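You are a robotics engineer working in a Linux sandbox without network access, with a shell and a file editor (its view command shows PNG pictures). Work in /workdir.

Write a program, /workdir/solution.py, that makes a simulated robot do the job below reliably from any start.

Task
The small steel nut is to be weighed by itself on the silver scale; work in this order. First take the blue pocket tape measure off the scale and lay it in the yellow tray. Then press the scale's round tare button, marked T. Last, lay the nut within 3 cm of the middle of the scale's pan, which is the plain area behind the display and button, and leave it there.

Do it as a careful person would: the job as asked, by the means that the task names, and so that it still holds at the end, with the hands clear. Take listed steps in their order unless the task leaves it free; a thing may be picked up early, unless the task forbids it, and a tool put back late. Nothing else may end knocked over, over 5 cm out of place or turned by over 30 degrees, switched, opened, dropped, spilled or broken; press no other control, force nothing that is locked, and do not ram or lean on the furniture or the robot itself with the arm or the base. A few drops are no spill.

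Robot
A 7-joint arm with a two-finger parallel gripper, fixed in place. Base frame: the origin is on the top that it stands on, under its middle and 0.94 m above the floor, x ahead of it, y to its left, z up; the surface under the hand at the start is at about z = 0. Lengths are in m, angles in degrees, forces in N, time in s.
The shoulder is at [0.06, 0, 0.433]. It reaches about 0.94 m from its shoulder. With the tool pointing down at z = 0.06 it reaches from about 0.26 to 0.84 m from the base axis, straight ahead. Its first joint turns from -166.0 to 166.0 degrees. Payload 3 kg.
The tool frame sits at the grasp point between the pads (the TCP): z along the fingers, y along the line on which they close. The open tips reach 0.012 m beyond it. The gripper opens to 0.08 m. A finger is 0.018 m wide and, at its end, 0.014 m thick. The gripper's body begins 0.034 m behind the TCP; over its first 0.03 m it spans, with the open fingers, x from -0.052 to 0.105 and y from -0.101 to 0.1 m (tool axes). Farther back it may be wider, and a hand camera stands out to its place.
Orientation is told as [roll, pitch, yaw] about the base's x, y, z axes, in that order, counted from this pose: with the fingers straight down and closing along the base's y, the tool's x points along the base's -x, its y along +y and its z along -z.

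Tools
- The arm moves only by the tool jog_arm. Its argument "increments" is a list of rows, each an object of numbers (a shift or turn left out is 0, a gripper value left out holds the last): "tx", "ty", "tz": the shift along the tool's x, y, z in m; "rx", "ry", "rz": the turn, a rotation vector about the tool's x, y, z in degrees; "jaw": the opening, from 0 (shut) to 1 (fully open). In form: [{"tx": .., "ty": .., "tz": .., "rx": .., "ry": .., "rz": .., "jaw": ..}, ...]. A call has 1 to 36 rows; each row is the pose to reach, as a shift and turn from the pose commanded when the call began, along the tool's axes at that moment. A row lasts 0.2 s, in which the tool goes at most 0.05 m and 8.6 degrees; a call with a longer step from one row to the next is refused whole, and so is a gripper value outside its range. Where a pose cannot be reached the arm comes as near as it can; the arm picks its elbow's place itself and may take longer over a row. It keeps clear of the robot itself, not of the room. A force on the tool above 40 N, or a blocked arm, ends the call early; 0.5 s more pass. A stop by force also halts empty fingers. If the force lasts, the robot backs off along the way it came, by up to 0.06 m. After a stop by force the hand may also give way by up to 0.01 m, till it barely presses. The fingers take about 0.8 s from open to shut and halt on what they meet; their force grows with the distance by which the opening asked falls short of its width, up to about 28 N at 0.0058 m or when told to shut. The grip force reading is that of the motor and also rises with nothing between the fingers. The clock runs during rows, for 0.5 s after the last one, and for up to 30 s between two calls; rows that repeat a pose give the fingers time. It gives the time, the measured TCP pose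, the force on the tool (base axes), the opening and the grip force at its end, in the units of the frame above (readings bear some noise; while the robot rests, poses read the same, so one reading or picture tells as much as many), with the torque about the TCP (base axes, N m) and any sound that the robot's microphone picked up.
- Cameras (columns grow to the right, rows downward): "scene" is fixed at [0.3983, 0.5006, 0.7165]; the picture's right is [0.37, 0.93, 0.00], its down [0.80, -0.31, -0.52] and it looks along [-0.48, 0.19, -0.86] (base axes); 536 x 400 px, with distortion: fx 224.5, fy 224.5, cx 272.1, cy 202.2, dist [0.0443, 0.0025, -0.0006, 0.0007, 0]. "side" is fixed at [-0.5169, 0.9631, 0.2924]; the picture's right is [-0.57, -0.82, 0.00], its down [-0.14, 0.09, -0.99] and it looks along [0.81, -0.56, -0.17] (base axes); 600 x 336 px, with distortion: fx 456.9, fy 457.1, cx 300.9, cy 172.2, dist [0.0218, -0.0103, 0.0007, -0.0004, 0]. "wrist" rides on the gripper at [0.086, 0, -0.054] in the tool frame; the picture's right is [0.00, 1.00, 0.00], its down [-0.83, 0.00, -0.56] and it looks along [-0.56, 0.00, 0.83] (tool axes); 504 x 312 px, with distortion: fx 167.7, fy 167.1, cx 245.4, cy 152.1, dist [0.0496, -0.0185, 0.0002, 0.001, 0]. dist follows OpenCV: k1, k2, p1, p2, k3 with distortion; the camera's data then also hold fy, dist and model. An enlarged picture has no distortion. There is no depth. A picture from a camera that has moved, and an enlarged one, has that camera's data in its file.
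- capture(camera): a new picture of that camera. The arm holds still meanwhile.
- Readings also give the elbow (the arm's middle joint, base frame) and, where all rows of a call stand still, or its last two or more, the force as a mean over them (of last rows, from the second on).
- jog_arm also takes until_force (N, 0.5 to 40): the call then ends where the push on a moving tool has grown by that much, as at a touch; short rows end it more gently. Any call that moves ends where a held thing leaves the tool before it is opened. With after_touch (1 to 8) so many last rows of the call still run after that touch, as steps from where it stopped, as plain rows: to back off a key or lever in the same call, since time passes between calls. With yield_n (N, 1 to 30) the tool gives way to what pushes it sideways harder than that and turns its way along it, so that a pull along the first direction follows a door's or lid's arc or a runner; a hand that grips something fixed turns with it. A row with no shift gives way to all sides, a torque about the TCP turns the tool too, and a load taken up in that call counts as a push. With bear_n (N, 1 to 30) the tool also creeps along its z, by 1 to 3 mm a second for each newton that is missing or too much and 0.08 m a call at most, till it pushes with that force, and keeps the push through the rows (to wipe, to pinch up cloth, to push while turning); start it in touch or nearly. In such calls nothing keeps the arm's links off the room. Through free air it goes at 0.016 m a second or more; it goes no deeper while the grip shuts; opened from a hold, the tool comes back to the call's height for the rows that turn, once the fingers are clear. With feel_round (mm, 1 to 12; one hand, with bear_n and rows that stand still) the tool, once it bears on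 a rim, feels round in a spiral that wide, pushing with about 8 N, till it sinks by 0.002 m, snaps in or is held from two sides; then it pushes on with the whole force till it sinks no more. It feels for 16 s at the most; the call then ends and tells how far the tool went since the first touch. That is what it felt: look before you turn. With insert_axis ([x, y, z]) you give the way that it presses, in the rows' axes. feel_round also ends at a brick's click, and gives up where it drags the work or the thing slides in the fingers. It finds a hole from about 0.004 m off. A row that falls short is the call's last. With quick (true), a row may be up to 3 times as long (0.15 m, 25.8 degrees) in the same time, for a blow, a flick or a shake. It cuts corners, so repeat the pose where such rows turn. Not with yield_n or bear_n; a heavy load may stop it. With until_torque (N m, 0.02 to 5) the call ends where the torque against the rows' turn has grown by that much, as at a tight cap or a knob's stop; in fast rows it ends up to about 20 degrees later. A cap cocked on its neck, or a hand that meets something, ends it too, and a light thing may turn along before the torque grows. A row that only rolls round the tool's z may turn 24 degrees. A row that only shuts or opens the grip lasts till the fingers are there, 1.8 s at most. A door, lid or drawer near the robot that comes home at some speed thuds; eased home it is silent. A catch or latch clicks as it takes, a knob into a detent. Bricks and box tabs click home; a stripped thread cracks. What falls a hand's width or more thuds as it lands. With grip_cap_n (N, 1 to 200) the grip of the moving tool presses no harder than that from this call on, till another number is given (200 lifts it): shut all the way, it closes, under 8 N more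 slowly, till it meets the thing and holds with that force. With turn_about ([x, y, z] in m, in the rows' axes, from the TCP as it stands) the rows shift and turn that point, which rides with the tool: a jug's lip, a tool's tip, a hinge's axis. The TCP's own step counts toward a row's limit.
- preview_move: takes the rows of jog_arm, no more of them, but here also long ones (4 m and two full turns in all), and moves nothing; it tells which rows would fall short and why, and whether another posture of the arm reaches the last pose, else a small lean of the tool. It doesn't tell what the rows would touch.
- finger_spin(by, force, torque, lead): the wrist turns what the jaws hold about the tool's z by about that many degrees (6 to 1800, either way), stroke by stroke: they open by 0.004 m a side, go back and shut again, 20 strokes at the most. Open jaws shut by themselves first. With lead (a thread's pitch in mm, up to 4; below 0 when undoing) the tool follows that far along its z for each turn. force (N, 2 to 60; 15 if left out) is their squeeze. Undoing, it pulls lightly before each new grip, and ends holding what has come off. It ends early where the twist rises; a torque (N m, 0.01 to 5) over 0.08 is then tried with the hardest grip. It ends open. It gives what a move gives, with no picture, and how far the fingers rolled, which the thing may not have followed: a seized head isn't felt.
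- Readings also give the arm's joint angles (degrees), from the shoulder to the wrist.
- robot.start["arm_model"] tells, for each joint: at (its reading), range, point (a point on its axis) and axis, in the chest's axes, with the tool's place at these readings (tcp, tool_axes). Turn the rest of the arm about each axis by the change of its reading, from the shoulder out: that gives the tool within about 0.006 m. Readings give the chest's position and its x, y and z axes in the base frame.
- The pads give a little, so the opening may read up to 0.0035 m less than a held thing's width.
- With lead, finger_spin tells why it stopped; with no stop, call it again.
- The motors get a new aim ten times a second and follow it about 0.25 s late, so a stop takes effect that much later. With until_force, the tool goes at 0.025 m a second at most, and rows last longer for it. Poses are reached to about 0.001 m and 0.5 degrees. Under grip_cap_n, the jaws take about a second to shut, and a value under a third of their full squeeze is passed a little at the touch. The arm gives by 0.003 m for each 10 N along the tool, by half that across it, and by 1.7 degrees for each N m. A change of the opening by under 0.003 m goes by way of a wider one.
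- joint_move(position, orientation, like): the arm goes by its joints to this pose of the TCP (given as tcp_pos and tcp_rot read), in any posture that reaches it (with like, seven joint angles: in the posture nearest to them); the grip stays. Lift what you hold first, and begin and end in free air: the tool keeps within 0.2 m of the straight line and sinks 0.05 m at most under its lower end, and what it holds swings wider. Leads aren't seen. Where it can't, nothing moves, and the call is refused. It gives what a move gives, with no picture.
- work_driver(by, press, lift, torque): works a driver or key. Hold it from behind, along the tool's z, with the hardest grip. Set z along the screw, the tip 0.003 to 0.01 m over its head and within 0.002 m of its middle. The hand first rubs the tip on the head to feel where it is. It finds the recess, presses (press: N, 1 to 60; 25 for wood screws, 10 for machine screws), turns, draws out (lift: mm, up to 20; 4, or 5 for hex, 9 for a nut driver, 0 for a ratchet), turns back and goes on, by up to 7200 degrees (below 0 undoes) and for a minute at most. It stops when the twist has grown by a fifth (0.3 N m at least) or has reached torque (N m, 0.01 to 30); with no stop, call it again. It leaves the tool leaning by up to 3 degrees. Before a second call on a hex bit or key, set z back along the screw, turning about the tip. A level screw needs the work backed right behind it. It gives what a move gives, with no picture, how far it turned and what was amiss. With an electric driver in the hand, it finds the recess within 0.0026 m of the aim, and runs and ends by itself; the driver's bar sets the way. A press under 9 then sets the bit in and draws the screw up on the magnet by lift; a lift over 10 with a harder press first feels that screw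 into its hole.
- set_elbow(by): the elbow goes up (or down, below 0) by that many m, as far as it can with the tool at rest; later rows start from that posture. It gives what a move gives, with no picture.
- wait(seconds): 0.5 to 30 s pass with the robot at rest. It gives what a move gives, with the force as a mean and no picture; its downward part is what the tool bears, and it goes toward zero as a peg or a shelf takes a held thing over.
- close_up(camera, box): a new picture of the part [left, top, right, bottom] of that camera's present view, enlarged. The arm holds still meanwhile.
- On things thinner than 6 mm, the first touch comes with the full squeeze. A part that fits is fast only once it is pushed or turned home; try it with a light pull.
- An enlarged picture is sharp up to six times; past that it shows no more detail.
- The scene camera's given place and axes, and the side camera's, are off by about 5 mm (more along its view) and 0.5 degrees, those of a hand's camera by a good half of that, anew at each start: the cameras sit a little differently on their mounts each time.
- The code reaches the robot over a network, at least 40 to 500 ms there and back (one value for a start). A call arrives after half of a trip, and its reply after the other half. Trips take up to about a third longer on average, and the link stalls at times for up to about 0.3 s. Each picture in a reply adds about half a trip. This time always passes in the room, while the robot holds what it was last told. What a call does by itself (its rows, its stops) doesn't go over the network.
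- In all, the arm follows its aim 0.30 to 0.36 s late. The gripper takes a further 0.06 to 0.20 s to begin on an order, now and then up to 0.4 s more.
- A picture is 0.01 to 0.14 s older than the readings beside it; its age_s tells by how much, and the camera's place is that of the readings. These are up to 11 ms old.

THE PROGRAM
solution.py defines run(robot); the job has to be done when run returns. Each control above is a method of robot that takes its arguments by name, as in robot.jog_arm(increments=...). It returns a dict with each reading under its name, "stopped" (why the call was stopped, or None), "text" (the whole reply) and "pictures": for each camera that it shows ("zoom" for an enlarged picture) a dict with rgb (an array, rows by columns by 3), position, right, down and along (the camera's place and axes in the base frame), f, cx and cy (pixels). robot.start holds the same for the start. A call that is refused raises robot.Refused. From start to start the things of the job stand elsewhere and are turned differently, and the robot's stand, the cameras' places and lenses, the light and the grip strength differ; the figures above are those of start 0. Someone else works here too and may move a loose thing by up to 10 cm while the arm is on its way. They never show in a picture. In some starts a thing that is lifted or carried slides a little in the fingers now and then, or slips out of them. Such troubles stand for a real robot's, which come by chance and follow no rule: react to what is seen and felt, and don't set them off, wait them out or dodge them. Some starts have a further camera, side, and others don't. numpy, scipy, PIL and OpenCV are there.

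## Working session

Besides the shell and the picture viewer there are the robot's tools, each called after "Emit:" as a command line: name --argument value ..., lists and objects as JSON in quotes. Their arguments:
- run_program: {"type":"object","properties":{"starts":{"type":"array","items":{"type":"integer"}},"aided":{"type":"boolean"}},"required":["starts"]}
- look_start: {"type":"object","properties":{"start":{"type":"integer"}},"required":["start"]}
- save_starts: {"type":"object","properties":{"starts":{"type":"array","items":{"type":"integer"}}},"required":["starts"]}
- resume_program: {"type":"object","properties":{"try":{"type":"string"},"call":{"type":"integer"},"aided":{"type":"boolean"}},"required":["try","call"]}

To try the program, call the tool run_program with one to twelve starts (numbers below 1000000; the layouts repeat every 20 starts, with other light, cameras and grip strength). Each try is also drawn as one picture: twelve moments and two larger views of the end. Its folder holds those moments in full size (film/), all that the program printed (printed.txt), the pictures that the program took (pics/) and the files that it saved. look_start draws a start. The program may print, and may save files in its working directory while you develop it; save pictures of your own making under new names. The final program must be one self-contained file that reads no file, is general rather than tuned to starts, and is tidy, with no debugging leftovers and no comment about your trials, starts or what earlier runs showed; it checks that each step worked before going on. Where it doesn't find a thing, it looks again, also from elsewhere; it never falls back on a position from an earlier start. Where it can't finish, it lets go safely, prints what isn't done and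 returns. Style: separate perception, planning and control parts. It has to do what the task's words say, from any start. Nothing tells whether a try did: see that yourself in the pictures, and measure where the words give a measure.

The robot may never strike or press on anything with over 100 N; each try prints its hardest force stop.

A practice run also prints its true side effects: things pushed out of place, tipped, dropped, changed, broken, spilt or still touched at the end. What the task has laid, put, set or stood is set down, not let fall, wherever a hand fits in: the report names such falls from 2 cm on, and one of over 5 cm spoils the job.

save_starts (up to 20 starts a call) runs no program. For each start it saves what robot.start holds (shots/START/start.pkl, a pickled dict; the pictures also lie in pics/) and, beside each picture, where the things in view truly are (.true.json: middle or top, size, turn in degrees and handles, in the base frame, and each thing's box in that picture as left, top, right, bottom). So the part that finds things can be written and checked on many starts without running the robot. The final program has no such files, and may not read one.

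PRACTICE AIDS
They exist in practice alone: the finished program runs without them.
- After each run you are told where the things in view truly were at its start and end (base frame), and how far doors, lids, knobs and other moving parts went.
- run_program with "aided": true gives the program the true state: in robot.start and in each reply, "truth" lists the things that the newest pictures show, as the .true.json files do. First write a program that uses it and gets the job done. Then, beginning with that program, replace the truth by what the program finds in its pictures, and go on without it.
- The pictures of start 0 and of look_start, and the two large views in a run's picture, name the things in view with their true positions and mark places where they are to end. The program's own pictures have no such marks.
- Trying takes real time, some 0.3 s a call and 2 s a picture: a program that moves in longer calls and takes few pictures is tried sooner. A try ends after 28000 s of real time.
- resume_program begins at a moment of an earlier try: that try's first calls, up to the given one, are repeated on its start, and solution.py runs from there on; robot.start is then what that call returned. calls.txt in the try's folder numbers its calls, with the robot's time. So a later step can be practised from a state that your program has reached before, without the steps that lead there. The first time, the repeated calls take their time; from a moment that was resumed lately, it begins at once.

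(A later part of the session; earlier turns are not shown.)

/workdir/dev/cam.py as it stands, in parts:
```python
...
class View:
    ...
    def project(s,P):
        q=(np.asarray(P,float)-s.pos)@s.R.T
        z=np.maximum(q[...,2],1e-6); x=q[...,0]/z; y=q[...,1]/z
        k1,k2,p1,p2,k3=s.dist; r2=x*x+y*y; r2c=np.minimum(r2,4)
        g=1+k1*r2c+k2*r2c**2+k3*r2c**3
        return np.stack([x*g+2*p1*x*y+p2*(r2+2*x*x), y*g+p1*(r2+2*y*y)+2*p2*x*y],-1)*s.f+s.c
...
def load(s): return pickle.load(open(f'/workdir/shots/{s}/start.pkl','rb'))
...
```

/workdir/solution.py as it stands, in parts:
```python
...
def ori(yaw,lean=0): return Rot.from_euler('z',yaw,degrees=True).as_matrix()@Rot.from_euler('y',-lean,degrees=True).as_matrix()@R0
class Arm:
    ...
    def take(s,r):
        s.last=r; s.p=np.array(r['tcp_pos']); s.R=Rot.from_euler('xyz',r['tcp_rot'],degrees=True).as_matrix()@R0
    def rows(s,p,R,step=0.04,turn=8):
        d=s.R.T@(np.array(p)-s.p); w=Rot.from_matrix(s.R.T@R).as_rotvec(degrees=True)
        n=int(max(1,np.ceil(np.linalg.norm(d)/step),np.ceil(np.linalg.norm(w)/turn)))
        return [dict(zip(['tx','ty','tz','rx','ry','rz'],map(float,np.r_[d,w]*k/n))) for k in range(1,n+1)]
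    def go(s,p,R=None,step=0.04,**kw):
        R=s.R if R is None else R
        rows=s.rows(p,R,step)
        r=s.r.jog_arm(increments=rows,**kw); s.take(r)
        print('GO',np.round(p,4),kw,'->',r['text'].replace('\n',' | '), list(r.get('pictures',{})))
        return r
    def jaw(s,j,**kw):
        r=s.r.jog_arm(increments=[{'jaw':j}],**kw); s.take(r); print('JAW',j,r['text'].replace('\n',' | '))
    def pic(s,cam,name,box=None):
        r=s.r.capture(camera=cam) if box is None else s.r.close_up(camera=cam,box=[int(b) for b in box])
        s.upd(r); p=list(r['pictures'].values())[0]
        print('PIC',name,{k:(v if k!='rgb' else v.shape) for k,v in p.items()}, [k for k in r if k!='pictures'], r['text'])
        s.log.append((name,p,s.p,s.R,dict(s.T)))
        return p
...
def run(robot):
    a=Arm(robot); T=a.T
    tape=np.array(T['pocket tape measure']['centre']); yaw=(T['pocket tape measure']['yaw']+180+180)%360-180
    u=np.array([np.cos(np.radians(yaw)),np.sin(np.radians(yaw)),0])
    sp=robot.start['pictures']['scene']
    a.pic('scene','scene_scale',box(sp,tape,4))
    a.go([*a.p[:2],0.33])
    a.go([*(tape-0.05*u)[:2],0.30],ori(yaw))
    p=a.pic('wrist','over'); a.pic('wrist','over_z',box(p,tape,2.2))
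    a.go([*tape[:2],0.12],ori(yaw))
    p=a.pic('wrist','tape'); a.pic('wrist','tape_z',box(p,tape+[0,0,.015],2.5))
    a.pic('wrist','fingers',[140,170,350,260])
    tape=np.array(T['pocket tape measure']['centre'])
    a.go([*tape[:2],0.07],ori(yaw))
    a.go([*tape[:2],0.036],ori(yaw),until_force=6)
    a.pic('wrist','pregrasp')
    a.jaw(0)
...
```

```bash
cd /workdir; ls runs/002_start0 runs/002_start0/pics | head -30; head -8 runs/002_start0/printed.txt | cut -c1-900; head -12 runs/002_start0/calls.txt | cut -c1-200
```

```text
runs/002_start0:
calls.txt
film
film.png
log.pkl
pics
printed.txt
solution.py

runs/002_start0/pics:
000_scene.json
000_scene.png
000_side.json
000_side.png
000_wrist.json
000_wrist.png
001_zoom.json
001_zoom.png
004_wrist.json
004_wrist.png
005_zoom.json
005_zoom.png
008_wrist.json
008_wrist.png
009_zoom.json
009_zoom.png
010_zoom.json
010_zoom.png
013_wrist.json
013_wrist.png
PIC scene_scale {'position': array([0.3983, 0.5006, 0.7165]), 'right': array([0.3678, 0.9299, 0.    ]), 'down': array([ 0.7956, -0.3147, -0.5177]), 'along': array([-0.4814,  0.1904, -0.8555]), 'f': 902.2, 'cx': 74.6, 'cy': -138.3, 'age_s': 0.046, 'rgb': (396, 536, 3)} ['stopped', 'text', '4.02 times; it has an f, cx and cy of its own', 'truth'] 4.02 times; it has an f, cx and cy of its own
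GO [-0.0874  0.3242  0.33  ] {} -> time_s: 1.5 | tcp_pos: [-0.0874, 0.3244, 0.3295] | tcp_rot: [0.0, 0.0, 0.0] | contact_force: [-0.2, 0.6, 0.6] | torque: [0.02, -0.02, 0.03] | finger_gap: 0.0801 | gripper_force: 0.1 | joint angles: [52.7, -51.5, 64.1, 156.7, 51.5, 64.1, 75.9] | elbow: [-0.1358, -0.1326, 0.656] | joints allow a turn about the tool's z of: [50.0, 0.0] | chest position: [-0.0001, 0.0002, 0.4331] | chest axes: [[1.0, 0.0, 0.0], [0.0, 1.0, 0.0], [0.0, 0.0, 1.0]] []
GO [0.2996 0.6436 0.3   ] {} -> time_s: 3.8 | tcp_pos: [-0.0414, 0.3618, 0.3264] | tcp_rot: [-0.1, 0.2, 5.3] | contact_force: [0.4, 0.6, 1.4] | torque: [-0.03, -0.01, -0.01] | finger_gap: 0.0801 | gripper_force: 0.1 | joint angles: [27.2, -79.1, 73.2, 150.8, 70.2, 88.7, 49.7] | elbow: [-0.2475, -0.0666, 0.5145] | out of reach, approached as far as the arm can: row 2 (row 2: the arm would meet the robot's body; short by 0.018 m and 2.0 degrees) | joints allow a turn about the tool's z of: [70.0, 0.0] | chest position: [-0.0001, 0.0002, 0.4331] | chest axes: [[1.0, -0.0001, 0.0], [0.0001, 1.0, 0.0], [0.0, 0.0, 1.0]] []
PIC over {'position': array([-0.1256,  0.3528,  0.3811]), 'right': array([-9.170e-02,  9.958e-01, -5.000e-04]), 'down': array([0.8255, 0.0763, 0.5593]), 'along': array([ 0.5569,  0.0509, -0.829 ]), 'f': 167.7, 'cx': 245.4, 'cy': 152.1, 'fy': 167.1, 'dist': array([ 0.0496, -0.0185,  0.0002,  0.001 ,  0.    ]), 'model': 'radial', 'age_s': 0.04, 'rgb': (312, 504, 3)} ['stopped', 'text', 'taken', 'truth'] taken
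PIC over_z {'position': array([-0.1256,  0.3528,  0.3811]), 'right': array([-9.150e-02,  9.958e-01, -2.000e-04]), 'down': array([0.8253, 0.0759, 0.5596]), 'along': array([ 0.5572,  0.051 , -0.8288]), 'f': 376.3, 'cx': 69.8, 'cy': 18.2, 'age_s': 0.037, 'rgb': (313, 504, 3)} ['stopped', 'text', '2.24 times; it has an f, cx and cy of its own', 'truth'] 2.24 times; it has an f, cx and cy of its own
GO [0.335 0.679 0.12 ] {} -> time_s: 5.8 | tcp_pos: [-0.0415, 0.3617, 0.3265] | tcp_rot: [0.0, 0.2, 5.2] | contact_force: [-0.3, 0.2, -0.4] | torque: [-0.02, -0.02, -0.02] | finger_gap: 0.0801 | gripper_force: 0.0 | joint angles: [27.3, -79.1, 73.2, 150.9, 70.2, 88.6, 49.8] | elbow: [-0.2478, -0.07, 0.5159] | out of reach, approached as far as the arm can: row 1 (row 1: the arm would meet the robot's body; short by 0.037 m and 3.0 degrees) | joints allow a turn about the tool's z of: [70.0, 0.0] | chest position: [-0.0001, 0.0002, 0.4331] | chest axes: [[1.0, 0.0, 0.0], [0.0, 1.0, 0.0], [0.0, 0.0, 1.0]] []
PIC tape {'position': array([-0.1256,  0.3528,  0.3811]), 'right': array([-9.150e-02,  9.959e-01, -3.000e-04]), 'down': array([0.8254, 0.0759, 0.5595]), 'along': array([ 0.5572,  0.0509, -0.8288]), 'f': 167.7, 'cx': 245.4, 'cy': 152.1, 'fy': 167.1, 'dist': array([ 0.0496, -0.0185,  0.0002,  0.001 ,  0.    ]), 'model': 'radial', 'age_s': 0.027, 'rgb': (312, 504, 3)} ['stopped', 'text', 'taken', 'truth'] taken
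PIC tape_z {'position': array([-0.1256,  0.3528,  0.3811]), 'right': array([-9.150e-02,  9.959e-01, -3.000e-04]), 'down': array([0.8254, 0.076 , 0.5595]), 'along': array([ 0.5572,  0.0509, -0.8288]), 'f': 427.1, 'cx': 40.6, 'cy': -9.7, 'age_s': 0.028, 'rgb': (313, 504, 3)} ['stopped', 'text', '2.55 times; it has an f, cx and cy of its own', 'truth'] 2.55 times; it has an f, cx and cy of its own
1 0.2 s close_up
2 1.5 s jog_arm
3 3.8 s jog_arm
4 4.1 s capture
5 4.5 s close_up
6 5.8 s jog_arm
7 6.0 s capture
8 6.4 s close_up
9 6.8 s close_up
10 8.1 s jog_arm
11 9.2 s jog_arm
12 9.6 s capture
```

```bash
cd /workdir; python3 - <<'EOF'
s=open('solution.py').read()
s=s.replace("""    a.go([*(tape-0.05*u)[:2],0.30],ori(yaw))
""","""    q=(tape-0.08*u); az=np.degrees(np.arctan2(q[1],q[0]-0.06))
    r=robot.joint_move(position=[q[0],q[1],0.30],orientation=[0,0,yaw],like=[az,30,0,100,0,50,az-yaw]); a.take(r); print(r['text'])
""")
s=s.replace("""        rows=s.rows(p,R,step)
""","""        rows=s.rows(p,R,step)
        if len(rows)>6: print('PREVIEW',s.r.preview_move(increments=rows))
""")
s=s.replace("""[k for k in r if k!='pictures'], r['text'])""",""")""").replace("""print('PIC',name,{k:(v if k!='rgb' else v.shape) for k,v in p.items()}, )""","print('PIC',name)")
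s=s.replace("""r['text'].replace('\\n',' | '), list(r.get('pictures',{})))""","""r['text'].replace('\\n',' | ').split('chest')[0], r['stopped'])""")
s=s.replace("print('JAW',j,r['text'].replace('\\n',' | '))","print('JAW',j,r['text'].replace('\\n',' | ').split('chest')[0])")
open('solution.py','w').write(s)
EOF
```

```text
(no output)
```

Emit:
run_program --starts '[0]' --aided true

```text
start 0: the program crashed; ended at 2 s after 3 calls; force stops 0; side effects: none; picture: runs/003_start0/film.png
truly, at the start (base frame, m): pocket tape measure middle [0.335, 0.679, 0.034], turned -135.0 degrees; yellow to test tray top [0.044, 0.46, 0.002], turned -53.0 degrees; parts scale tare button middle [0.225, 0.715, 0.019], slid to -0.0 (shut 0.0, open 0.002); nut middle [0.163, 0.658, 0.004], turned -135.0 degrees; parts scale pan top [0.338, 0.68, 0.018], turned -135.0 degrees; yellow tray middle [0.044, 0.46, 0.018], turned -53.0 degrees
truly, at the end (base frame, m): pocket tape measure middle [0.335, 0.679, 0.034], turned -135.0 degrees; yellow to test tray top [0.044, 0.46, 0.002], turned -53.0 degrees; parts scale tare button middle [0.225, 0.715, 0.019], slid to -0.0 (shut 0.0, open 0.002); nut middle [0.163, 0.658, 0.004], turned -135.0 degrees; parts scale pan top [0.338, 0.68, 0.018], turned -135.0 degrees; yellow tray middle [0.044, 0.46, 0.018], turned -53.0 degrees
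truly, parts that move: parts scale tare button slides from 0 (shut) to 2 (open) mm: -0 at the start, -0 to -0 on the way, -0 at the end
PIC scene_scale
GO [-0.0874  0.3242  0.33  ] {} -> time_s: 1.4 | tcp_pos: [-0.0874, 0.3244, 0.3294] | tcp_rot: [0.0, 0.0, 0.0] | contact_force: [-0.2, 0.6, 0.6] | torque: [0.02, -0.02, 0.03] | finger_gap: 0.0801 | gripper_force: 0.1 | joint angles: [52.7, -51.5, 64.1, 156.7, 51.5, 64.0, 75.9] | elbow: [-0.1358, -0.1326, 0.656] | joints allow a turn about the tool's z of: [50.0, 0.0] |  None
Traceback (most recent call last):
  File "solution.py", line 43, in run
    r=robot.joint_move(position=[q[0],q[1],0.30],orientation=[0,0,yaw],like=[az,30,0,100,0,50,az-yaw]); a.take(r); print(r['text'])
Refused: it found no way there; nothing moved
```

```bash
cd /workdir; cp solution.py dev/explore1.py; python3 - <<'EOF'
s=open('solution.py').read()
s=s[:s.index('def run')]+'''
def short(r): return r['text'].replace('\\n',' | ').split('chest')[0]
def run(robot):
    a=Arm(robot); T=a.T
    tape=np.array(T['pocket tape measure']['centre']); yaw=(T['pocket tape measure']['yaw']+180+180)%360-180
    u=np.array([np.cos(np.radians(yaw)),np.sin(np.radians(yaw)),0]); q=tape-0.08*u; q[2]=0.3
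    print(short(robot.start))
    print('PV direct',robot.preview_move(increments=a.rows(q,ori(yaw))))
    d=a.p[:2]-[0.06,0]; d/=np.linalg.norm(d)
    o=np.r_[np.array([0.06,0])+d*0.55,0.33]
    print('PV radial',robot.preview_move(increments=a.rows(o,a.R)))
    r=robot.set_elbow(by=0.15); a.take(r); print('ELBOW',short(r))
    a.go(o)
    r=robot.set_elbow(by=0.15); a.take(r); print('ELBOW',short(r))
    a.go(q,ori(yaw))
    r=robot.set_elbow(by=0.15); a.take(r); print('ELBOW',short(r))
    for p,y,l in [((0.2,0.28,0.1),45,0),((0.2,0.28,0.1),225,0),((0.2,0.28,0.1),135,0),((0.2,0.28,0.02),45,0),((0.2,0.28,0.02),135,0),((0.0,0.35,0.02),90,0),((0.0,0.35,0.02),0,0),((0.37,0.714,0.03),45,0),((0.40,0.74,0.03),45,0),((0.40,0.74,0.03),45,8)]:
        print('PV',p,y,l,robot.preview_move(increments=a.rows(p,ori(y,l)))['text'])
'''
open('solution.py','w').write(s)
EOF
```

```text
(no output)
```

Emit:
run_program --starts '[0]' --aided true

```text
start 0: the program ran to its end; ended at 13 s after 18 calls; force stops 0; side effects: none; picture: runs/004_start0/film.png
truly, at the start (base frame, m): pocket tape measure middle [0.335, 0.679, 0.034], turned -135.0 degrees; yellow to test tray top [0.044, 0.46, 0.002], turned -53.0 degrees; parts scale tare button middle [0.225, 0.715, 0.019], slid to -0.0 (shut 0.0, open 0.002); nut middle [0.163, 0.658, 0.004], turned -135.0 degrees; parts scale pan top [0.338, 0.68, 0.018], turned -135.0 degrees; yellow tray middle [0.044, 0.46, 0.018], turned -53.0 degrees
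truly, at the end (base frame, m): pocket tape measure middle [0.335, 0.679, 0.034], turned -135.0 degrees; yellow to test tray top [0.044, 0.46, 0.002], turned -53.0 degrees; parts scale tare button middle [0.225, 0.715, 0.019], slid to -0.0 (shut 0.0, open 0.002); nut middle [0.163, 0.658, 0.004], turned -135.0 degrees; parts scale pan top [0.338, 0.68, 0.018], turned -135.0 degrees; yellow tray middle [0.044, 0.46, 0.018], turned -53.0 degrees
truly, parts that move: parts scale tare button slides from 0 (shut) to 2 (open) mm: -0 at the start, -0 to -0 on the way, -0 at the end
gripper_force: 0.1 | joint angles: [-6.8, -87.2, 79.3, 119.5, 82.3, 97.9, 39.0] | elbow: [-0.2463, 0.1189, 0.4649] | out of reach, approached as far as the arm can: row 1 | 
PV (0.2, 0.28, 0.1) 45 0 would fall short: row 3, 4, 5, 6, 7, 8, 9, 10, 11 (row 3: the arm would meet the robot's body; short by 0.038 m and 3.0 degrees; another posture of the arm reaches the last pose)
PV (0.2, 0.28, 0.1) 225 0 would fall short: row 4, 5, 6, 7, 8, 9, 10, 11, 12, 13, 14, 15, 16, 17, 18, 19 (row 4: the arm would meet the robot's body; short by 0.011 m and 4.0 degrees; another posture of the arm reaches the last pose)
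PV (0.2, 0.28, 0.1) 135 0 would fall short: row 3, 4, 5, 6, 7, 8, 9, 10, 11, 12, 13, 14, 15, 16 (row 3: the arm would meet the robot's body; short by 0.009 m and 3.0 degrees; another posture of the arm reaches the last pose)
PV (0.2, 0.28, 0.02) 45 0 would fall short: row 3, 4, 5, 6, 7, 8, 9, 10, 11, 12 (row 3: the arm would meet the robot's body; short by 0.029 m and 2.0 degrees; no clear posture reaches the last pose from here; it does with the tool turned by [-15.0, 0.0, 0.0] degrees about the base axes)
PV (0.2, 0.28, 0.02) 135 0 would fall short: row 3, 4, 5, 6, 7, 8, 9, 10, 11, 12, 13, 14, 15, 16 (row 3: the arm would meet the robot's body; short by 0.008 m and 2.0 degrees; no clear posture reaches the last pose from here; it does with the tool turned by [-21.0, -21.0, 0.0] degrees about the base axes)
PV (0.0, 0.35, 0.02) 90 0 would fall short: row 3, 4, 5, 6, 7, 8, 9, 10 (row 3: the arm would meet the robot's body; short by 0.009 m and 2.0 degrees; another posture of the arm reaches the last pose)
PV (0.0, 0.35, 0.02) 0 0 would fall short: row 3, 4, 5, 6, 7, 8, 9 (row 3: the arm would meet the robot's body; short by 0.019 m and 1.0 degrees; another posture of the arm reaches the last pose)
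PV (0.37, 0.714, 0.03) 45 0 would fall short: row 1, 2, 3, 4, 5, 6, 7, 8, 9, 10, 11, 12, 13, 14 (row 1: the arm would meet the robot's body; short by 0.037 m and 2.0 degrees; another posture of the arm reaches the last pose)
PV (0.4, 0.74, 0.03) 45 0 would fall short: row 1, 2, 3, 4, 5, 6, 7, 8, 9, 10, 11, 12, 13, 14 (row 1: the arm would meet the robot's body; short by 0.039 m and 2.0 degrees; no clear posture reaches the last pose from here)
PV (0.4, 0.74, 0.03) 45 8 would fall short: row 1, 2, 3, 4, 5, 6, 7, 8, 9, 10, 11, 12, 13, 14 (row 1: the arm would meet the robot's body; short by 0.039 m and 2.0 degrees; no clear posture reaches the last pose from here)
```

```bash
cd /workdir; cat $(ls -d runs/* | tail -1)/printed.txt | cut -c1-900
```

```text
time_s: 0.0 | tcp_pos: [-0.0874, 0.3242, 0.3235] | tcp_rot: [0.0, 0.0, 0.0] | contact_force: [-1.1, -0.7, 0.1] | torque: [0.03, 0.02, -0.02] | finger_gap: 0.0801 | gripper_force: 0.1 | joint angles: [52.3, -50.9, 65.1, 157.0, 52.2, 63.1, 75.7] | elbow: [-0.1361, -0.1327, 0.6603] | 
PV direct {'stopped': None, 'text': "would fall short: row 2, 3, 4, 5, 6, 7, 8, 9, 10, 11, 12 (row 2: the arm would meet the robot's body; short by 0.02 m and 2.0 degrees; another posture of the arm reaches the last pose)", 'would fall short': "row 2, 3, 4, 5, 6, 7, 8, 9, 10, 11, 12 (row 2: the arm would meet the robot's body; short by 0.02 m and 2.0 degrees; another posture of the arm reaches the last pose)", 'truth': [{'name': 'pocket tape measure', 'centre': [0.335, 0.679, 0.034], 'size': [0.077, 0.066, 0.031], 'yaw': -135.0, 'tilt': 0, 'foot_top_z': [0.018, 0.049]}, {'name': 'yellow to test tray', 'top': [0.044, 0.46, 0.002], 'size': [0.148, 0.148], 'yaw': -53.0}, {'name': 'parts scale tare button', 'centre': [0.225, 0.715, 0.019], 'handles':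 [[0.225, 0.715, 0.021]], 'moves': 'slides', 'axis': [0.0, 0.0, -1.0], 'now': -0.0, 'shut_open': [0.0, 0.002]}, {'name': 'nut', 'centre': [0.163
PV radial {'stopped': None, 'text': 'every row is in reach', 'every row is in reach': '', 'truth': [{'name': 'pocket tape measure', 'centre': [0.335, 0.679, 0.034], 'size': [0.077, 0.066, 0.031], 'yaw': -135.0, 'tilt': 0, 'foot_top_z': [0.018, 0.049]}, {'name': 'yellow to test tray', 'top': [0.044, 0.46, 0.002], 'size': [0.148, 0.148], 'yaw': -53.0}, {'name': 'parts scale tare button', 'centre': [0.225, 0.715, 0.019], 'handles': [[0.225, 0.715, 0.021]], 'moves': 'slides', 'axis': [0.0, 0.0, -1.0], 'now': -0.0, 'shut_open': [0.0, 0.002]}, {'name': 'nut', 'centre': [0.163, 0.658, 0.004], 'size': [0.019, 0.016, 0.008], 'yaw': -135.0, 'tilt': 0, 'foot_top_z': [0.0, 0.008]}, {'name': 'parts scale pan', 'top': [0.338, 0.68, 0.018], 'size': [0.146, 0.14], 'yaw': -135.0}, {'name': 'yellow tray', 'centre': [0.044, 0.46, 0.018], 'size': [0.16, 0.16, 0.035], 'yaw': -53.0, 'tilt': 0, 'foot_top_z': [
ELBOW time_s: 1.7 | tcp_pos: [-0.0873, 0.3242, 0.3235] | tcp_rot: [0.0, 0.0, 0.0] | contact_force: [-0.1, 0.7, -0.4] | torque: [-0.01, 0.02, 0.02] | finger_gap: 0.0801 | gripper_force: 0.1 | joint angles: [52.3, -50.9, 65.1, 157.0, 52.2, 63.1, 75.7] | elbow: [-0.1361, -0.1327, 0.6603] | out of reach, approached as far as the arm can: row 1 | 
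GO [-0.1676  0.5007  0.33  ] {} -> time_s: 4.1 | tcp_pos: [-0.1682, 0.5023, 0.3302] | tcp_rot: [-0.2, -0.1, 0.0] | contact_force: [0.0, 0.2, -0.1] | torque: [-0.04, 0.01, -0.02] | finger_gap: 0.0801 | gripper_force: 0.0 | joint angles: [10.7, -61.2, 88.9, 119.3, 63.8, 77.4, 74.0] | elbow: [-0.2254, 0.0342, 0.5849] | joints allow a turn about the tool's z of: [50.0, -20.0] |  None
ELBOW time_s: 5.4 | tcp_pos: [-0.1683, 0.5019, 0.3302] | tcp_rot: [0.0, 0.0, 0.1] | contact_force: [0.2, 0.8, -0.5] | torque: [0.01, 0.0, -0.01] | finger_gap: 0.0801 | gripper_force: 0.1 | joint angles: [11.0, -58.5, 89.8, 119.7, 61.9, 75.1, 74.8] | elbow: [-0.2198, 0.0288, 0.5971] | out of reach, approached as far as the arm can: row 1 | 
PREVIEW {'stopped': None, 'text': "would fall short: row 4, 5, 6, 7, 8, 9, 10, 11, 12 (row 4: the arm would meet the robot's body; short by 0.01 m and 1.0 degrees; another posture of the arm reaches the last pose)", 'would fall short': "row 4, 5, 6, 7, 8, 9, 10, 11, 12 (row 4: the arm would meet the robot's body; short by 0.01 m and 1.0 degrees; another posture of the arm reaches the last pose)", 'truth': [{'name': 'pocket tape measure', 'centre': [0.335, 0.679, 0.034], 'size': [0.077, 0.066, 0.031], 'yaw': -135.0, 'tilt': 0, 'foot_top_z': [0.018, 0.049]}, {'name': 'yellow to test tray', 'top': [0.044, 0.46, 0.002], 'size': [0.148, 0.148], 'yaw': -53.0}, {'name': 'parts scale tare button', 'centre': [0.225, 0.715, 0.019], 'handles': [[0.225, 0.715, 0.021]], 'moves': 'slides', 'axis': [0.0, 0.0, -1.0], 'now': -0.0, 'shut_open': [0.0, 0.002]}, {'name': 'nut', 'centre': [0.163, 0.658, 0.004
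GO [0.2784 0.6224 0.3   ] {} -> time_s: 8.3 | tcp_pos: [-0.0269, 0.5393, 0.32] | tcp_rot: [0.0, 0.3, 14.0] | contact_force: [0.2, 0.0, 0.0] | torque: [0.01, 0.03, 0.0] | finger_gap: 0.0801 | gripper_force: 0.0 | joint angles: [-6.9, -87.1, 79.4, 119.5, 82.3, 98.0, 38.9] | elbow: [-0.2463, 0.1189, 0.4649] | out of reach, approached as far as the arm can: row 4 (row 4: the arm would meet the robot's body; short by 0.008 m and 1.0 degrees) | joints allow a turn about the tool's z of: [80.0, -10.0] |  None
ELBOW time_s: 9.6 | tcp_pos: [-0.027, 0.5392, 0.32] | tcp_rot: [0.0, 0.2, 13.9] | contact_force: [0.9, 0.7, 0.8] | torque: [-0.02, 0.02, 0.01] | finger_gap: 0.0801 | gripper_force: 0.1 | joint angles: [-6.8, -87.2, 79.3, 119.5, 82.3, 97.9, 39.0] | elbow: [-0.2463, 0.1189, 0.4649] | out of reach, approached as far as the arm can: row 1 | 
PV (0.2, 0.28, 0.1) 45 0 would fall short: row 3, 4, 5, 6, 7, 8, 9, 10, 11 (row 3: the arm would meet the robot's body; short by 0.038 m and 3.0 degrees; another posture of the arm reaches the last pose)
PV (0.2, 0.28, 0.1) 225 0 would fall short: row 4, 5, 6, 7, 8, 9, 10, 11, 12, 13, 14, 15, 16, 17, 18, 19 (row 4: the arm would meet the robot's body; short by 0.011 m and 4.0 degrees; another posture of the arm reaches the last pose)
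PV (0.2, 0.28, 0.1) 135 0 would fall short: row 3, 4, 5, 6, 7, 8, 9, 10, 11, 12, 13, 14, 15, 16 (row 3: the arm would meet the robot's body; short by 0.009 m and 3.0 degrees; another posture of the arm reaches the last pose)
PV (0.2, 0.28, 0.02) 45 0 would fall short: row 3, 4, 5, 6, 7, 8, 9, 10, 11, 12 (row 3: the arm would meet the robot's body; short by 0.029 m and 2.0 degrees; no clear posture reaches the last pose from here; it does with the tool turned by [-15.0, 0.0, 0.0] degrees about the base axes)
PV (0.2, 0.28, 0.02) 135 0 would fall short: row 3, 4, 5, 6, 7, 8, 9, 10, 11, 12, 13, 14, 15, 16 (row 3: the arm would meet the robot's body; short by 0.008 m and 2.0 degrees; no clear posture reaches the last pose from here; it does with the tool turned by [-21.0, -21.0, 0.0] degrees about the base axes)
PV (0.0, 0.35, 0.02) 90 0 would fall short: row 3, 4, 5, 6, 7, 8, 9, 10 (row 3: the arm would meet the robot's body; short by 0.009 m and 2.0 degrees; another posture of the arm reaches the last pose)
PV (0.0, 0.35, 0.02) 0 0 would fall short: row 3, 4, 5, 6, 7, 8, 9 (row 3: the arm would meet the robot's body; short by 0.019 m and 1.0 degrees; another posture of the arm reaches the last pose)
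PV (0.37, 0.714, 0.03) 45 0 would fall short: row 1, 2, 3, 4, 5, 6, 7, 8, 9, 10, 11, 12, 13, 14 (row 1: the arm would meet the robot's body; short by 0.037 m and 2.0 degrees; another posture of the arm reaches the last pose)
PV (0.4, 0.74, 0.03) 45 0 would fall short: row 1, 2, 3, 4, 5, 6, 7, 8, 9, 10, 11, 12, 13, 14 (row 1: the arm would meet the robot's body; short by 0.039 m and 2.0 degrees; no clear posture reaches the last pose from here)
PV (0.4, 0.74, 0.03) 45 8 would fall short: row 1, 2, 3, 4, 5, 6, 7, 8, 9, 10, 11, 12, 13, 14 (row 1: the arm would meet the robot's body; short by 0.039 m and 2.0 degrees; no clear posture reaches the last pose from here)
```

```bash
cd /workdir/dev; python3 -c "
from cam import *
ims=[]
for s,c in [(0,'scene'),(12,'scene'),(14,'scene'),(4,'scene'),(17,'scene'),(18,'scene')]:
    d=load(s); v=View(d['pictures'][c]); im=v.rgb[:,:,::-1].copy()
    for z in np.arange(0.1,1.2,0.1):
        u=v.project([-0.165,0.17,z]).astype(int); cv2.circle(im,tuple(map(int,u)),2,(0,255,0),-1); cv2.putText(im,'%.1f'%z,tuple(map(int,u)),0,0.4,(0,255,255))
    ims.append(im)
cv2.imwrite('v/post.png',np.vstack([np.hstack(ims[:3]),np.hstack(ims[3:])]))
"
```

```text
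Traceback (most recent call last):
  File "<string>", line 7, in <module>
    u=v.project([-0.165,0.17,z]).astype(int); cv2.circle(im,tuple(map(int,u)),2,(0,255,0),-1); cv2.putText(im,'%.1f'%z,tuple(map(int,u)),0,0.4,(0,255,255))
                                              ~~~~~~~~~~^^^^^^^^^^^^^^^^^^^^^^^^^^^^^^^^^^^^^
cv2.error: OpenCV(4.12.0) :-1: error: (-5:Bad argument) in function 'circle'
> Overload resolution failed:
>  - Can't parse 'center'. Sequence item with index 0 has a wrong type
>  - Can't parse 'center'. Sequence item with index 0 has a wrong type
```

View /workdir/dev/v/post.png

```text
The path /workdir/dev/v/post.png does not exist. Please provide a valid path.
```

View /workdir/runs/004_start0/film.png

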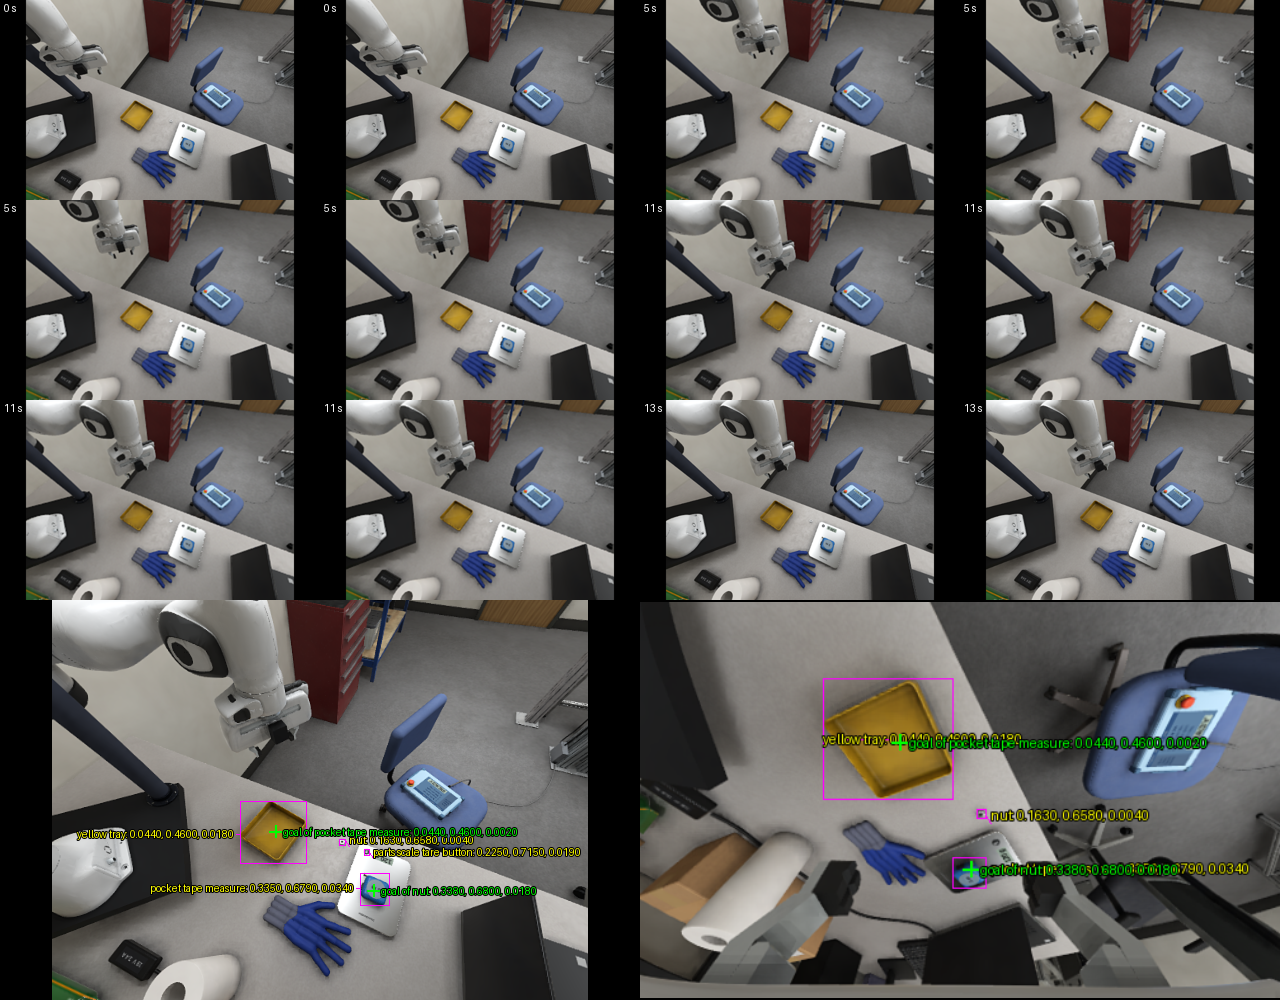

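```bash
cd /workdir/dev; python3 -c "
from cam import *
ims=[]
for s,c in [(0,'scene'),(12,'scene'),(14,'scene'),(4,'scene'),(17,'scene'),(3,'scene')]:
    d=load(s); v=View(d['pictures'][c]); im=v.rgb[:,:,::-1].copy()
    for z in np.arange(0.1,0.8,0.1):
        u=np.clip(v.project([-0.165,0.17,z]),-2000,2000).astype(int); cv2.circle(im,tuple(map(int,u)),2,(0,255,0),-1); cv2.putText(im,'%.1f'%z,tuple(map(int,u)),0,0.4,(0,255,255))
    ims.append(im)
cv2.imwrite('v/post.png',np.vstack([np.hstack(ims[:3]),np.hstack(ims[3:])]))
"; ls ../runs/004_start0/film
```

```text
00_0s.png
01_0s.png
02_5s.png
03_5s.png
04_5s.png
05_5s.png
06_11s.png
07_11s.png
08_11s.png
09_11s.png
10_13s.png
11_13s.png
```

View /workdir/dev/v/post.png

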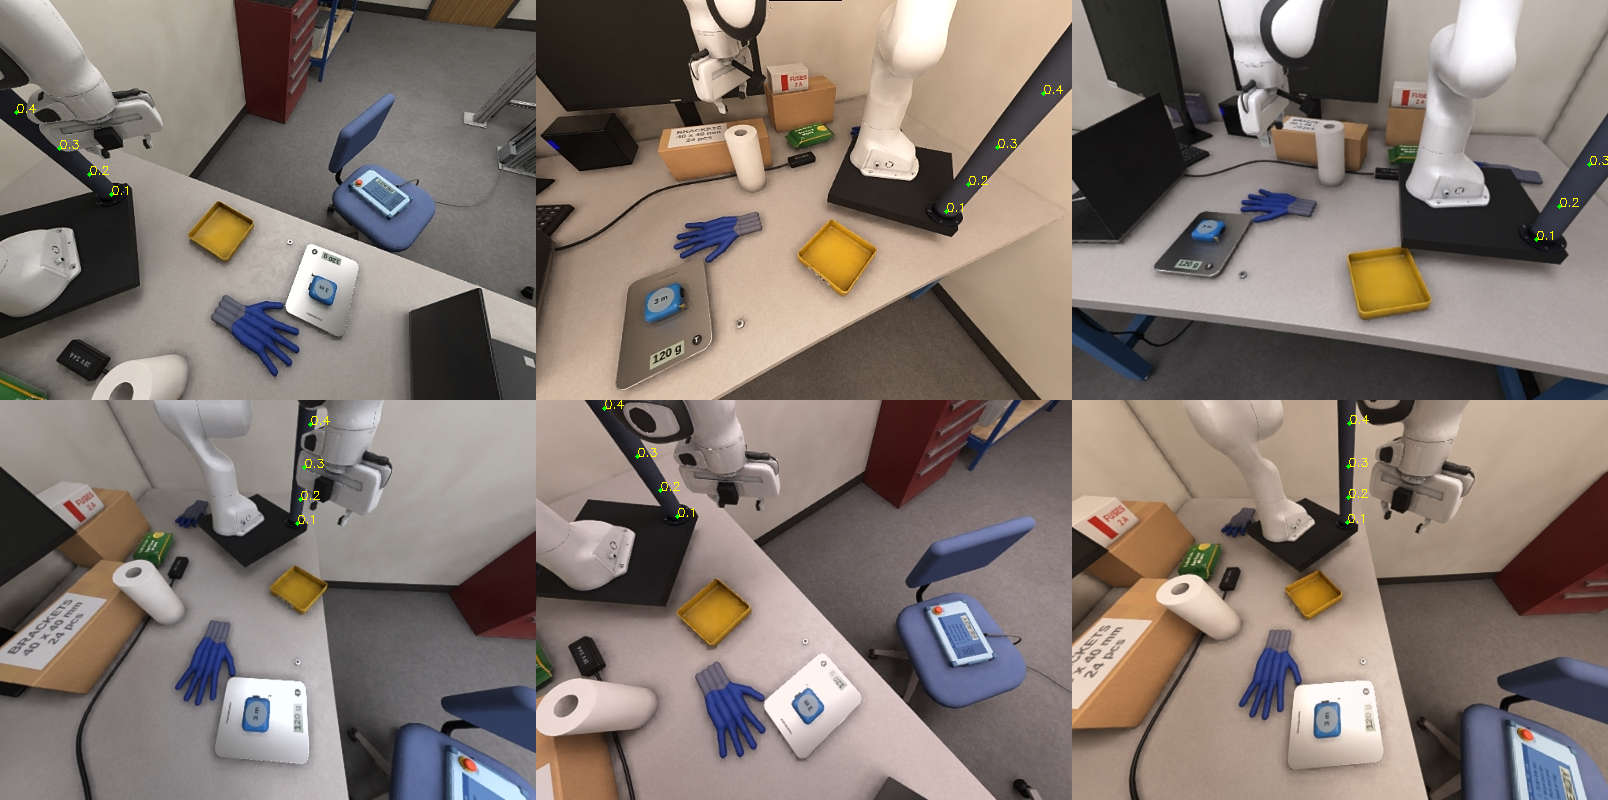

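```bash
cd /workdir/dev; python3 -c "
from cam import *
for s in range(20):
  for c in ['scene','side','wrist']:
    d=load(s); v=View(d['pictures'][c]); h,w=v.rgb.shape[:2]
    zs=[round(z,2) for z in np.arange(0.1,1.0,0.02) if (lambda u:0<u[0]<w and 0<u[1]<h)(v.project([-0.165,0.17,z]))]
    if zs and max(zs)>0.42: print(s,c,min(zs),max(zs))
"; python3 -c "
import cv2,numpy as np
ims=[cv2.imread(f'/workdir/runs/004_start0/film/{n}.png') for n in ['00_0s','03_5s','07_11s']]
print(ims[0].shape)
cv2.imwrite('v/a.png',np.hstack([cv2.resize(i[:i.shape[0]*2//3,:i.shape[1]//2],None,fx=1.8,fy=1.8) for i in ims]))"
```

```text
2 side 0.1 0.46
3 scene 0.1 0.44
3 side 0.1 0.44
4 scene 0.1 0.44
5 scene 0.1 0.48
12 scene 0.1 0.44
12 side 0.1 0.44
17 side 0.1 0.44
(400, 640, 3)
```

View /workdir/dev/v/a.png

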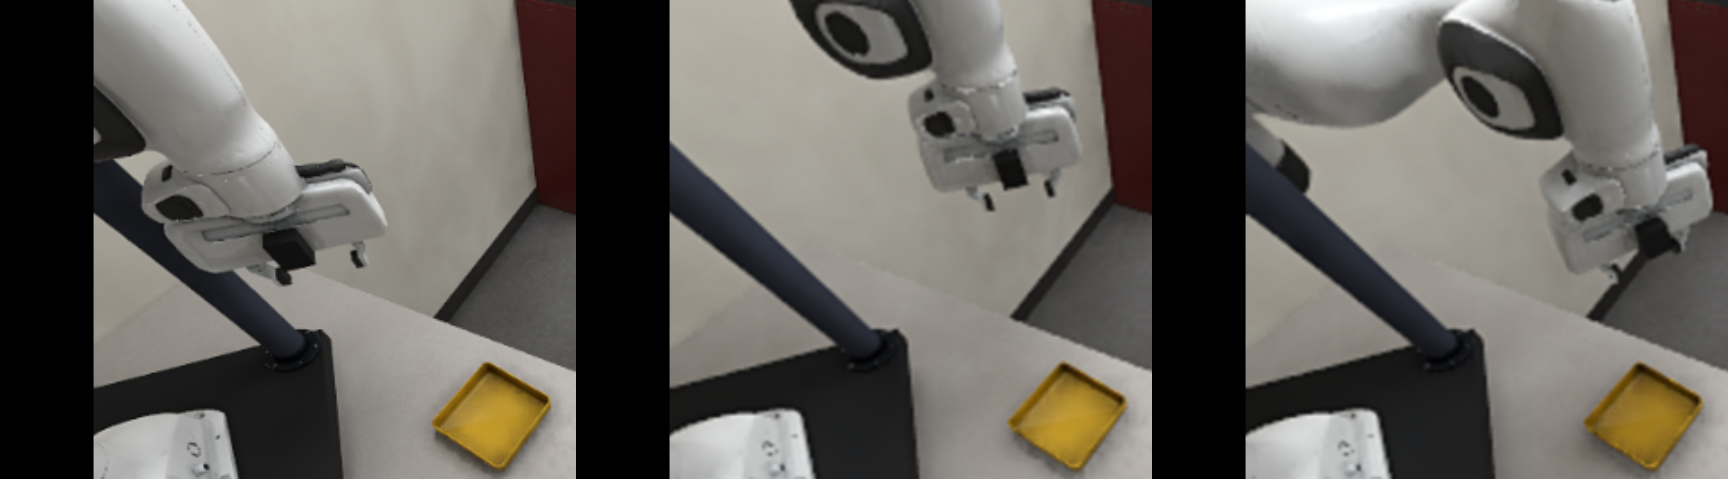

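```bash
cd /workdir/dev; cat > kin.py <<'EOF'
from cam import *
from scipy.spatial.transform import Rotation as Rot
R0=np.diag([-1.,1,-1])
def ori(yaw,lean=0): return Rot.from_euler('z',yaw,degrees=True).as_matrix()@Rot.from_euler('y',-lean,degrees=True).as_matrix()@R0
M=load(10)['arm_model']; AT=np.array(M['at']); PT=np.array(M['point'])+[0,0,.433]; AX=np.array(M['axis']); AX/=np.linalg.norm(AX,axis=1)[:,None]
def fk(q):
    R=np.eye(3); t=np.zeros(3); P=[];A=[]
    for i in range(7):
        p=R@PT[i]+t; a=R@AX[i]; P.append(p);A.append(a)
        Q=Rot.from_rotvec(a*np.radians(q[i]-AT[i])).as_matrix(); R=Q@R; t=Q@(t-p)+p
    x=R@(np.array(M['tcp'])+[0,0,.433])+t; Rt=R@np.array(M['tool_axes']).T
    P=np.array(P);A=np.array(A)
    return x,Rt,np.vstack([np.cross(A,x-P).T,A.T]),P
def follow(q,p,R,n=30,W=np.ones(7)):
    q=np.array(q,float); x0,Rs,_,_=fk(q); w=Rot.from_matrix(R@Rs.T).as_rotvec()
    for k in range(1,n+1):
        xt=x0+(np.array(p)-x0)*k/n; Rt=Rot.from_rotvec(w*k/n).as_matrix()@Rs
        for it in range(4):
            x,Rc,J,P=fk(q); e=np.r_[xt-x,Rot.from_matrix(Rt@Rc.T).as_rotvec()]
            q+=np.degrees(W*(J.T@np.linalg.solve(J*W@J.T+1e-6*np.eye(6),e)))
    return q,P[3]
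if __name__=='__main__':
    np.set_printoptions(precision=3,suppress=True)
    q0=[52.3,-50.9,65.1,157.0,52.2,63.1,75.7]
    print(fk(q0)[0],fk(q0)[3])
    print(follow(q0,[-0.1682,0.5023,0.3302],ori(0)),'seen [10.7, -61.2, 88.9, 119.3, 63.8, 77.4, 74.0]')
    print(follow(q0,[-0.0414,0.3618,0.3264],ori(5.3)),'seen [27.2, -79.1, 73.2, 150.8, 70.2, 88.7, 49.7]')
    print(follow([11.0,-58.5,89.8,119.7,61.9,75.1,74.8],[-0.0269,0.5393,0.32],ori(14)),'seen [-6.9, -87.1, 79.4, 119.5, 82.3, 98.0, 38.9]')
EOF
python3 kin.py
```

```text
[-0.087  0.324  0.323] [[ 0.06   0.     0.433]
 [ 0.06   0.     0.433]
 [-0.09  -0.194  0.632]
 [-0.136 -0.131  0.659]
 [-0.109  0.239  0.531]
 [-0.109  0.239  0.531]
 [-0.087  0.324  0.423]]
(array([  9.866, -41.016,  97.089, 121.346,  47.229,  62.508,  82.703]), array([-0.166,  0.044,  0.665])) seen [10.7, -61.2, 88.9, 119.3, 63.8, 77.4, 74.0]
(array([ 42.798, -44.416,  65.021, 154.149,  47.683,  59.075,  64.939]), array([-0.135, -0.079,  0.683])) seen [27.2, -79.1, 73.2, 150.8, 70.2, 88.7, 49.7]
(array([ -3.899, -54.397,  92.206, 121.491,  59.414,  70.687,  46.651]), array([-0.193,  0.1  ,  0.614])) seen [-6.9, -87.1, 79.4, 119.5, 82.3, 98.0, 38.9]
```

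```bash
cd /workdir; python3 - <<'EOF'
s=open('solution.py').read()
s=s.replace("print('PREVIEW',s.r.preview_move(increments=rows))","print('PREVIEW',s.r.preview_move(increments=rows)['text'])")
s=s[:s.index('def run')]+'''
def run(robot):
    a=Arm(robot); T=a.T
    a.go([0.45,0.35,0.40])
    a.go([0.40,0.45,0.42],ori(100))
    a.go([0.40,0.45,0.42],ori(205))
    a.go([0.33,0.42,0.45],ori(205,35))
    a.pic('wrist','back')
    a.go([0.40,0.45,0.42],ori(205))
    a.go([0.40,0.45,0.42],ori(45))
    for p,y,l in [((0.22,0.5,0.5),45,0),((0.22,0.5,0.6),45,0),((0.2,0.28,0.1),45,0),((0.2,0.28,0.1),225,0),((0.2,0.28,0.1),135,0),((0.2,0.28,0.02),45,0),((0.2,0.28,0.02),135,0),((0.2,0.28,0.02),225,0),((0.21,0.28,0.02),225,0),((0.23,0.30,0.02),225,0),((0.23,0.30,0.02),135,0),((0.23,0.30,0.02),45,0),((0.0,0.35,0.02),90,0),((0.0,0.35,0.02),0,0),((0.0,0.35,0.02),180,0),((0.37,0.714,0.03),45,0),((0.40,0.74,0.03),45,0),((0.40,0.74,0.03),45,8)]:
        print('PV',p,y,l,robot.preview_move(increments=a.rows(p,ori(y,l)))['text'])
'''
open('solution.py','w').write(s)
EOF
```

```text
(no output)
```

Emit:
run_program --starts '[10]' --aided true

```text
start 10: the program ran to its end; ended at 31 s after 28 calls; force stops 0; side effects: none; picture: runs/005_start10/film.png
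truly, at the start (base frame, m): pocket tape measure middle [0.405, 0.608, 0.034], turned -135.0 degrees; yellow to test tray top [0.019, 0.366, 0.002], turned -153.0 degrees; parts scale tare button middle [0.296, 0.644, 0.019], slid to -0.0 (shut 0.0, open 0.002); nut middle [0.233, 0.587, 0.004], turned -135.0 degrees; parts scale pan top [0.408, 0.61, 0.018], turned -135.0 degrees; paper towel roll middle [0.445, 0.169, 0.105], turned -135.0 degrees; long cardboard box middle [0.612, 0.103, 0.068], turned -143.0 degrees; work glove middle [0.414, 0.395, 0.011]; laptop lead middle [0.628, 0.286, 0.005]; right monitor screen middle [0.776, 0.057, 0.402], turned to 2.9 degrees (shut -4.0, open 14.0); laptop power supply middle [0.325, -0.014, 0.014], turned -135.0 degrees; right monitor middle [0.79, 0.038, 0.172], turned -142.0 degrees; parts scale middle [0.396, 0.622, 0.009], turned -135.0 degrees
truly, at the end (base frame, m): pocket tape measure middle [0.405, 0.608, 0.034], turned -135.0 degrees; yellow to test tray top [0.019, 0.366, 0.002], turned -153.0 degrees; parts scale tare button middle [0.296, 0.644, 0.019], slid to -0.0 (shut 0.0, open 0.002); nut middle [0.233, 0.587, 0.004], turned -135.0 degrees; parts scale pan top [0.408, 0.61, 0.018], turned -135.0 degrees; work glove middle [0.414, 0.395, 0.011]; paper towel roll middle [0.445, 0.169, 0.105], turned -135.0 degrees; parts scale middle [0.396, 0.622, 0.009], turned -135.0 degrees; laptop lid middle [0.674, 0.687, 0.159], turned to 96.0 degrees (shut 0.0, open 125.0)
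truly, parts that move: parts scale tare button slides from 0 (shut) to 2 (open) mm: -0 at the start, -0 to -0 on the way, -0 at the end; right monitor screen turns from -4 (shut) to 14 (open) degrees: 2.9 at the start, 2.9 to 2.9 on the way, 2.9 at the end; laptop lid turns from 0 (shut) to 125 (open) degrees: 96 at the start, 96 to 96 on the way, 96 at the end
ripper_force: 0.1 | joint angles: [35.4, 10.9, 16.8, 100.9, 12.5, 99.6, -153.4] | elbow: [0.1574, 0.0984, 0.7292] | joints allow a turn about the tool's z of: [270.0, -50.0] |  None
PIC back
GO [0.4  0.45 0.42] {} -> time_s: 15.8 | tcp_pos: [0.3988, 0.4505, 0.4188] | tcp_rot: [-0.1, -0.5, -155.0] | contact_force: [-0.7, 1.1, -0.1] | torque: [0.0, -0.01, 0.01] | finger_gap: 0.0799 | gripper_force: 0.0 | joint angles: [36.5, 3.8, 16.8, 115.8, -0.9, 61.0, -151.3] | elbow: [0.1243, 0.0789, 0.7446] | joints allow a turn about the tool's z of: [270.0, -50.0] |  None
PREVIEW every row is in reach
GO [0.4  0.45 0.42] {} -> time_s: 21.6 | tcp_pos: [0.4004, 0.45, 0.4199] | tcp_rot: [0.1, -0.2, 45.2] | contact_force: [0.4, 0.3, -0.2] | torque: [-0.01, -0.01, 0.02] | finger_gap: 0.0799 | gripper_force: 0.0 | joint angles: [39.0, 3.4, 14.1, 116.2, -0.9, 60.3, 8.4] | elbow: [0.1246, 0.0783, 0.743] | joints allow a turn about the tool's z of: [110.0, -210.0] |  None
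PV (0.22, 0.5, 0.5) 45 0 every row is in reach
PV (0.22, 0.5, 0.6) 45 0 every row is in reach
PV (0.2, 0.28, 0.1) 45 0 every row is in reach
PV (0.2, 0.28, 0.1) 225 0 every row is in reach
PV (0.2, 0.28, 0.1) 135 0 every row is in reach
PV (0.2, 0.28, 0.02) 45 0 would fall short: row 12 (row 12: the arm would meet the robot's body; short by 0.031 m and 0.0 degrees; no clear posture reaches the last pose from here; it does with the tool turned by [-11.0, 11.0, 0.0] degrees about the base axes)
PV (0.2, 0.28, 0.02) 135 0 would fall short: row 12 (row 12: the arm would meet the robot's body; short by 0.034 m and 6.0 degrees; no clear posture reaches the last pose from here; it does with the tool turned by [-30.0, 0.0, 0.0] degrees about the base axes)
PV (0.2, 0.28, 0.02) 225 0 every row is in reach
PV (0.21, 0.28, 0.02) 225 0 every row is in reach
PV (0.23, 0.3, 0.02) 225 0 every row is in reach
PV (0.23, 0.3, 0.02) 135 0 every row is in reach
PV (0.23, 0.3, 0.02) 45 0 every row is in reach
PV (0.0, 0.35, 0.02) 90 0 every row is in reach
PV (0.0, 0.35, 0.02) 0 0 every row is in reach
PV (0.0, 0.35, 0.02) 180 0 every row is in reach
PV (0.37, 0.714, 0.03) 45 0 every row is in reach
PV (0.4, 0.74, 0.03) 45 0 would fall short: row 12, 13 (row 12: the arm is stretched; short by 0.008 m and 0.0 degrees; no clear posture reaches the last pose from here)
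PV (0.4, 0.74, 0.03) 45 8 would fall short: row 13 (row 13: the arm is stretched; short by 0.015 m and 0.0 degrees; no clear posture reaches the last pose from here)
```

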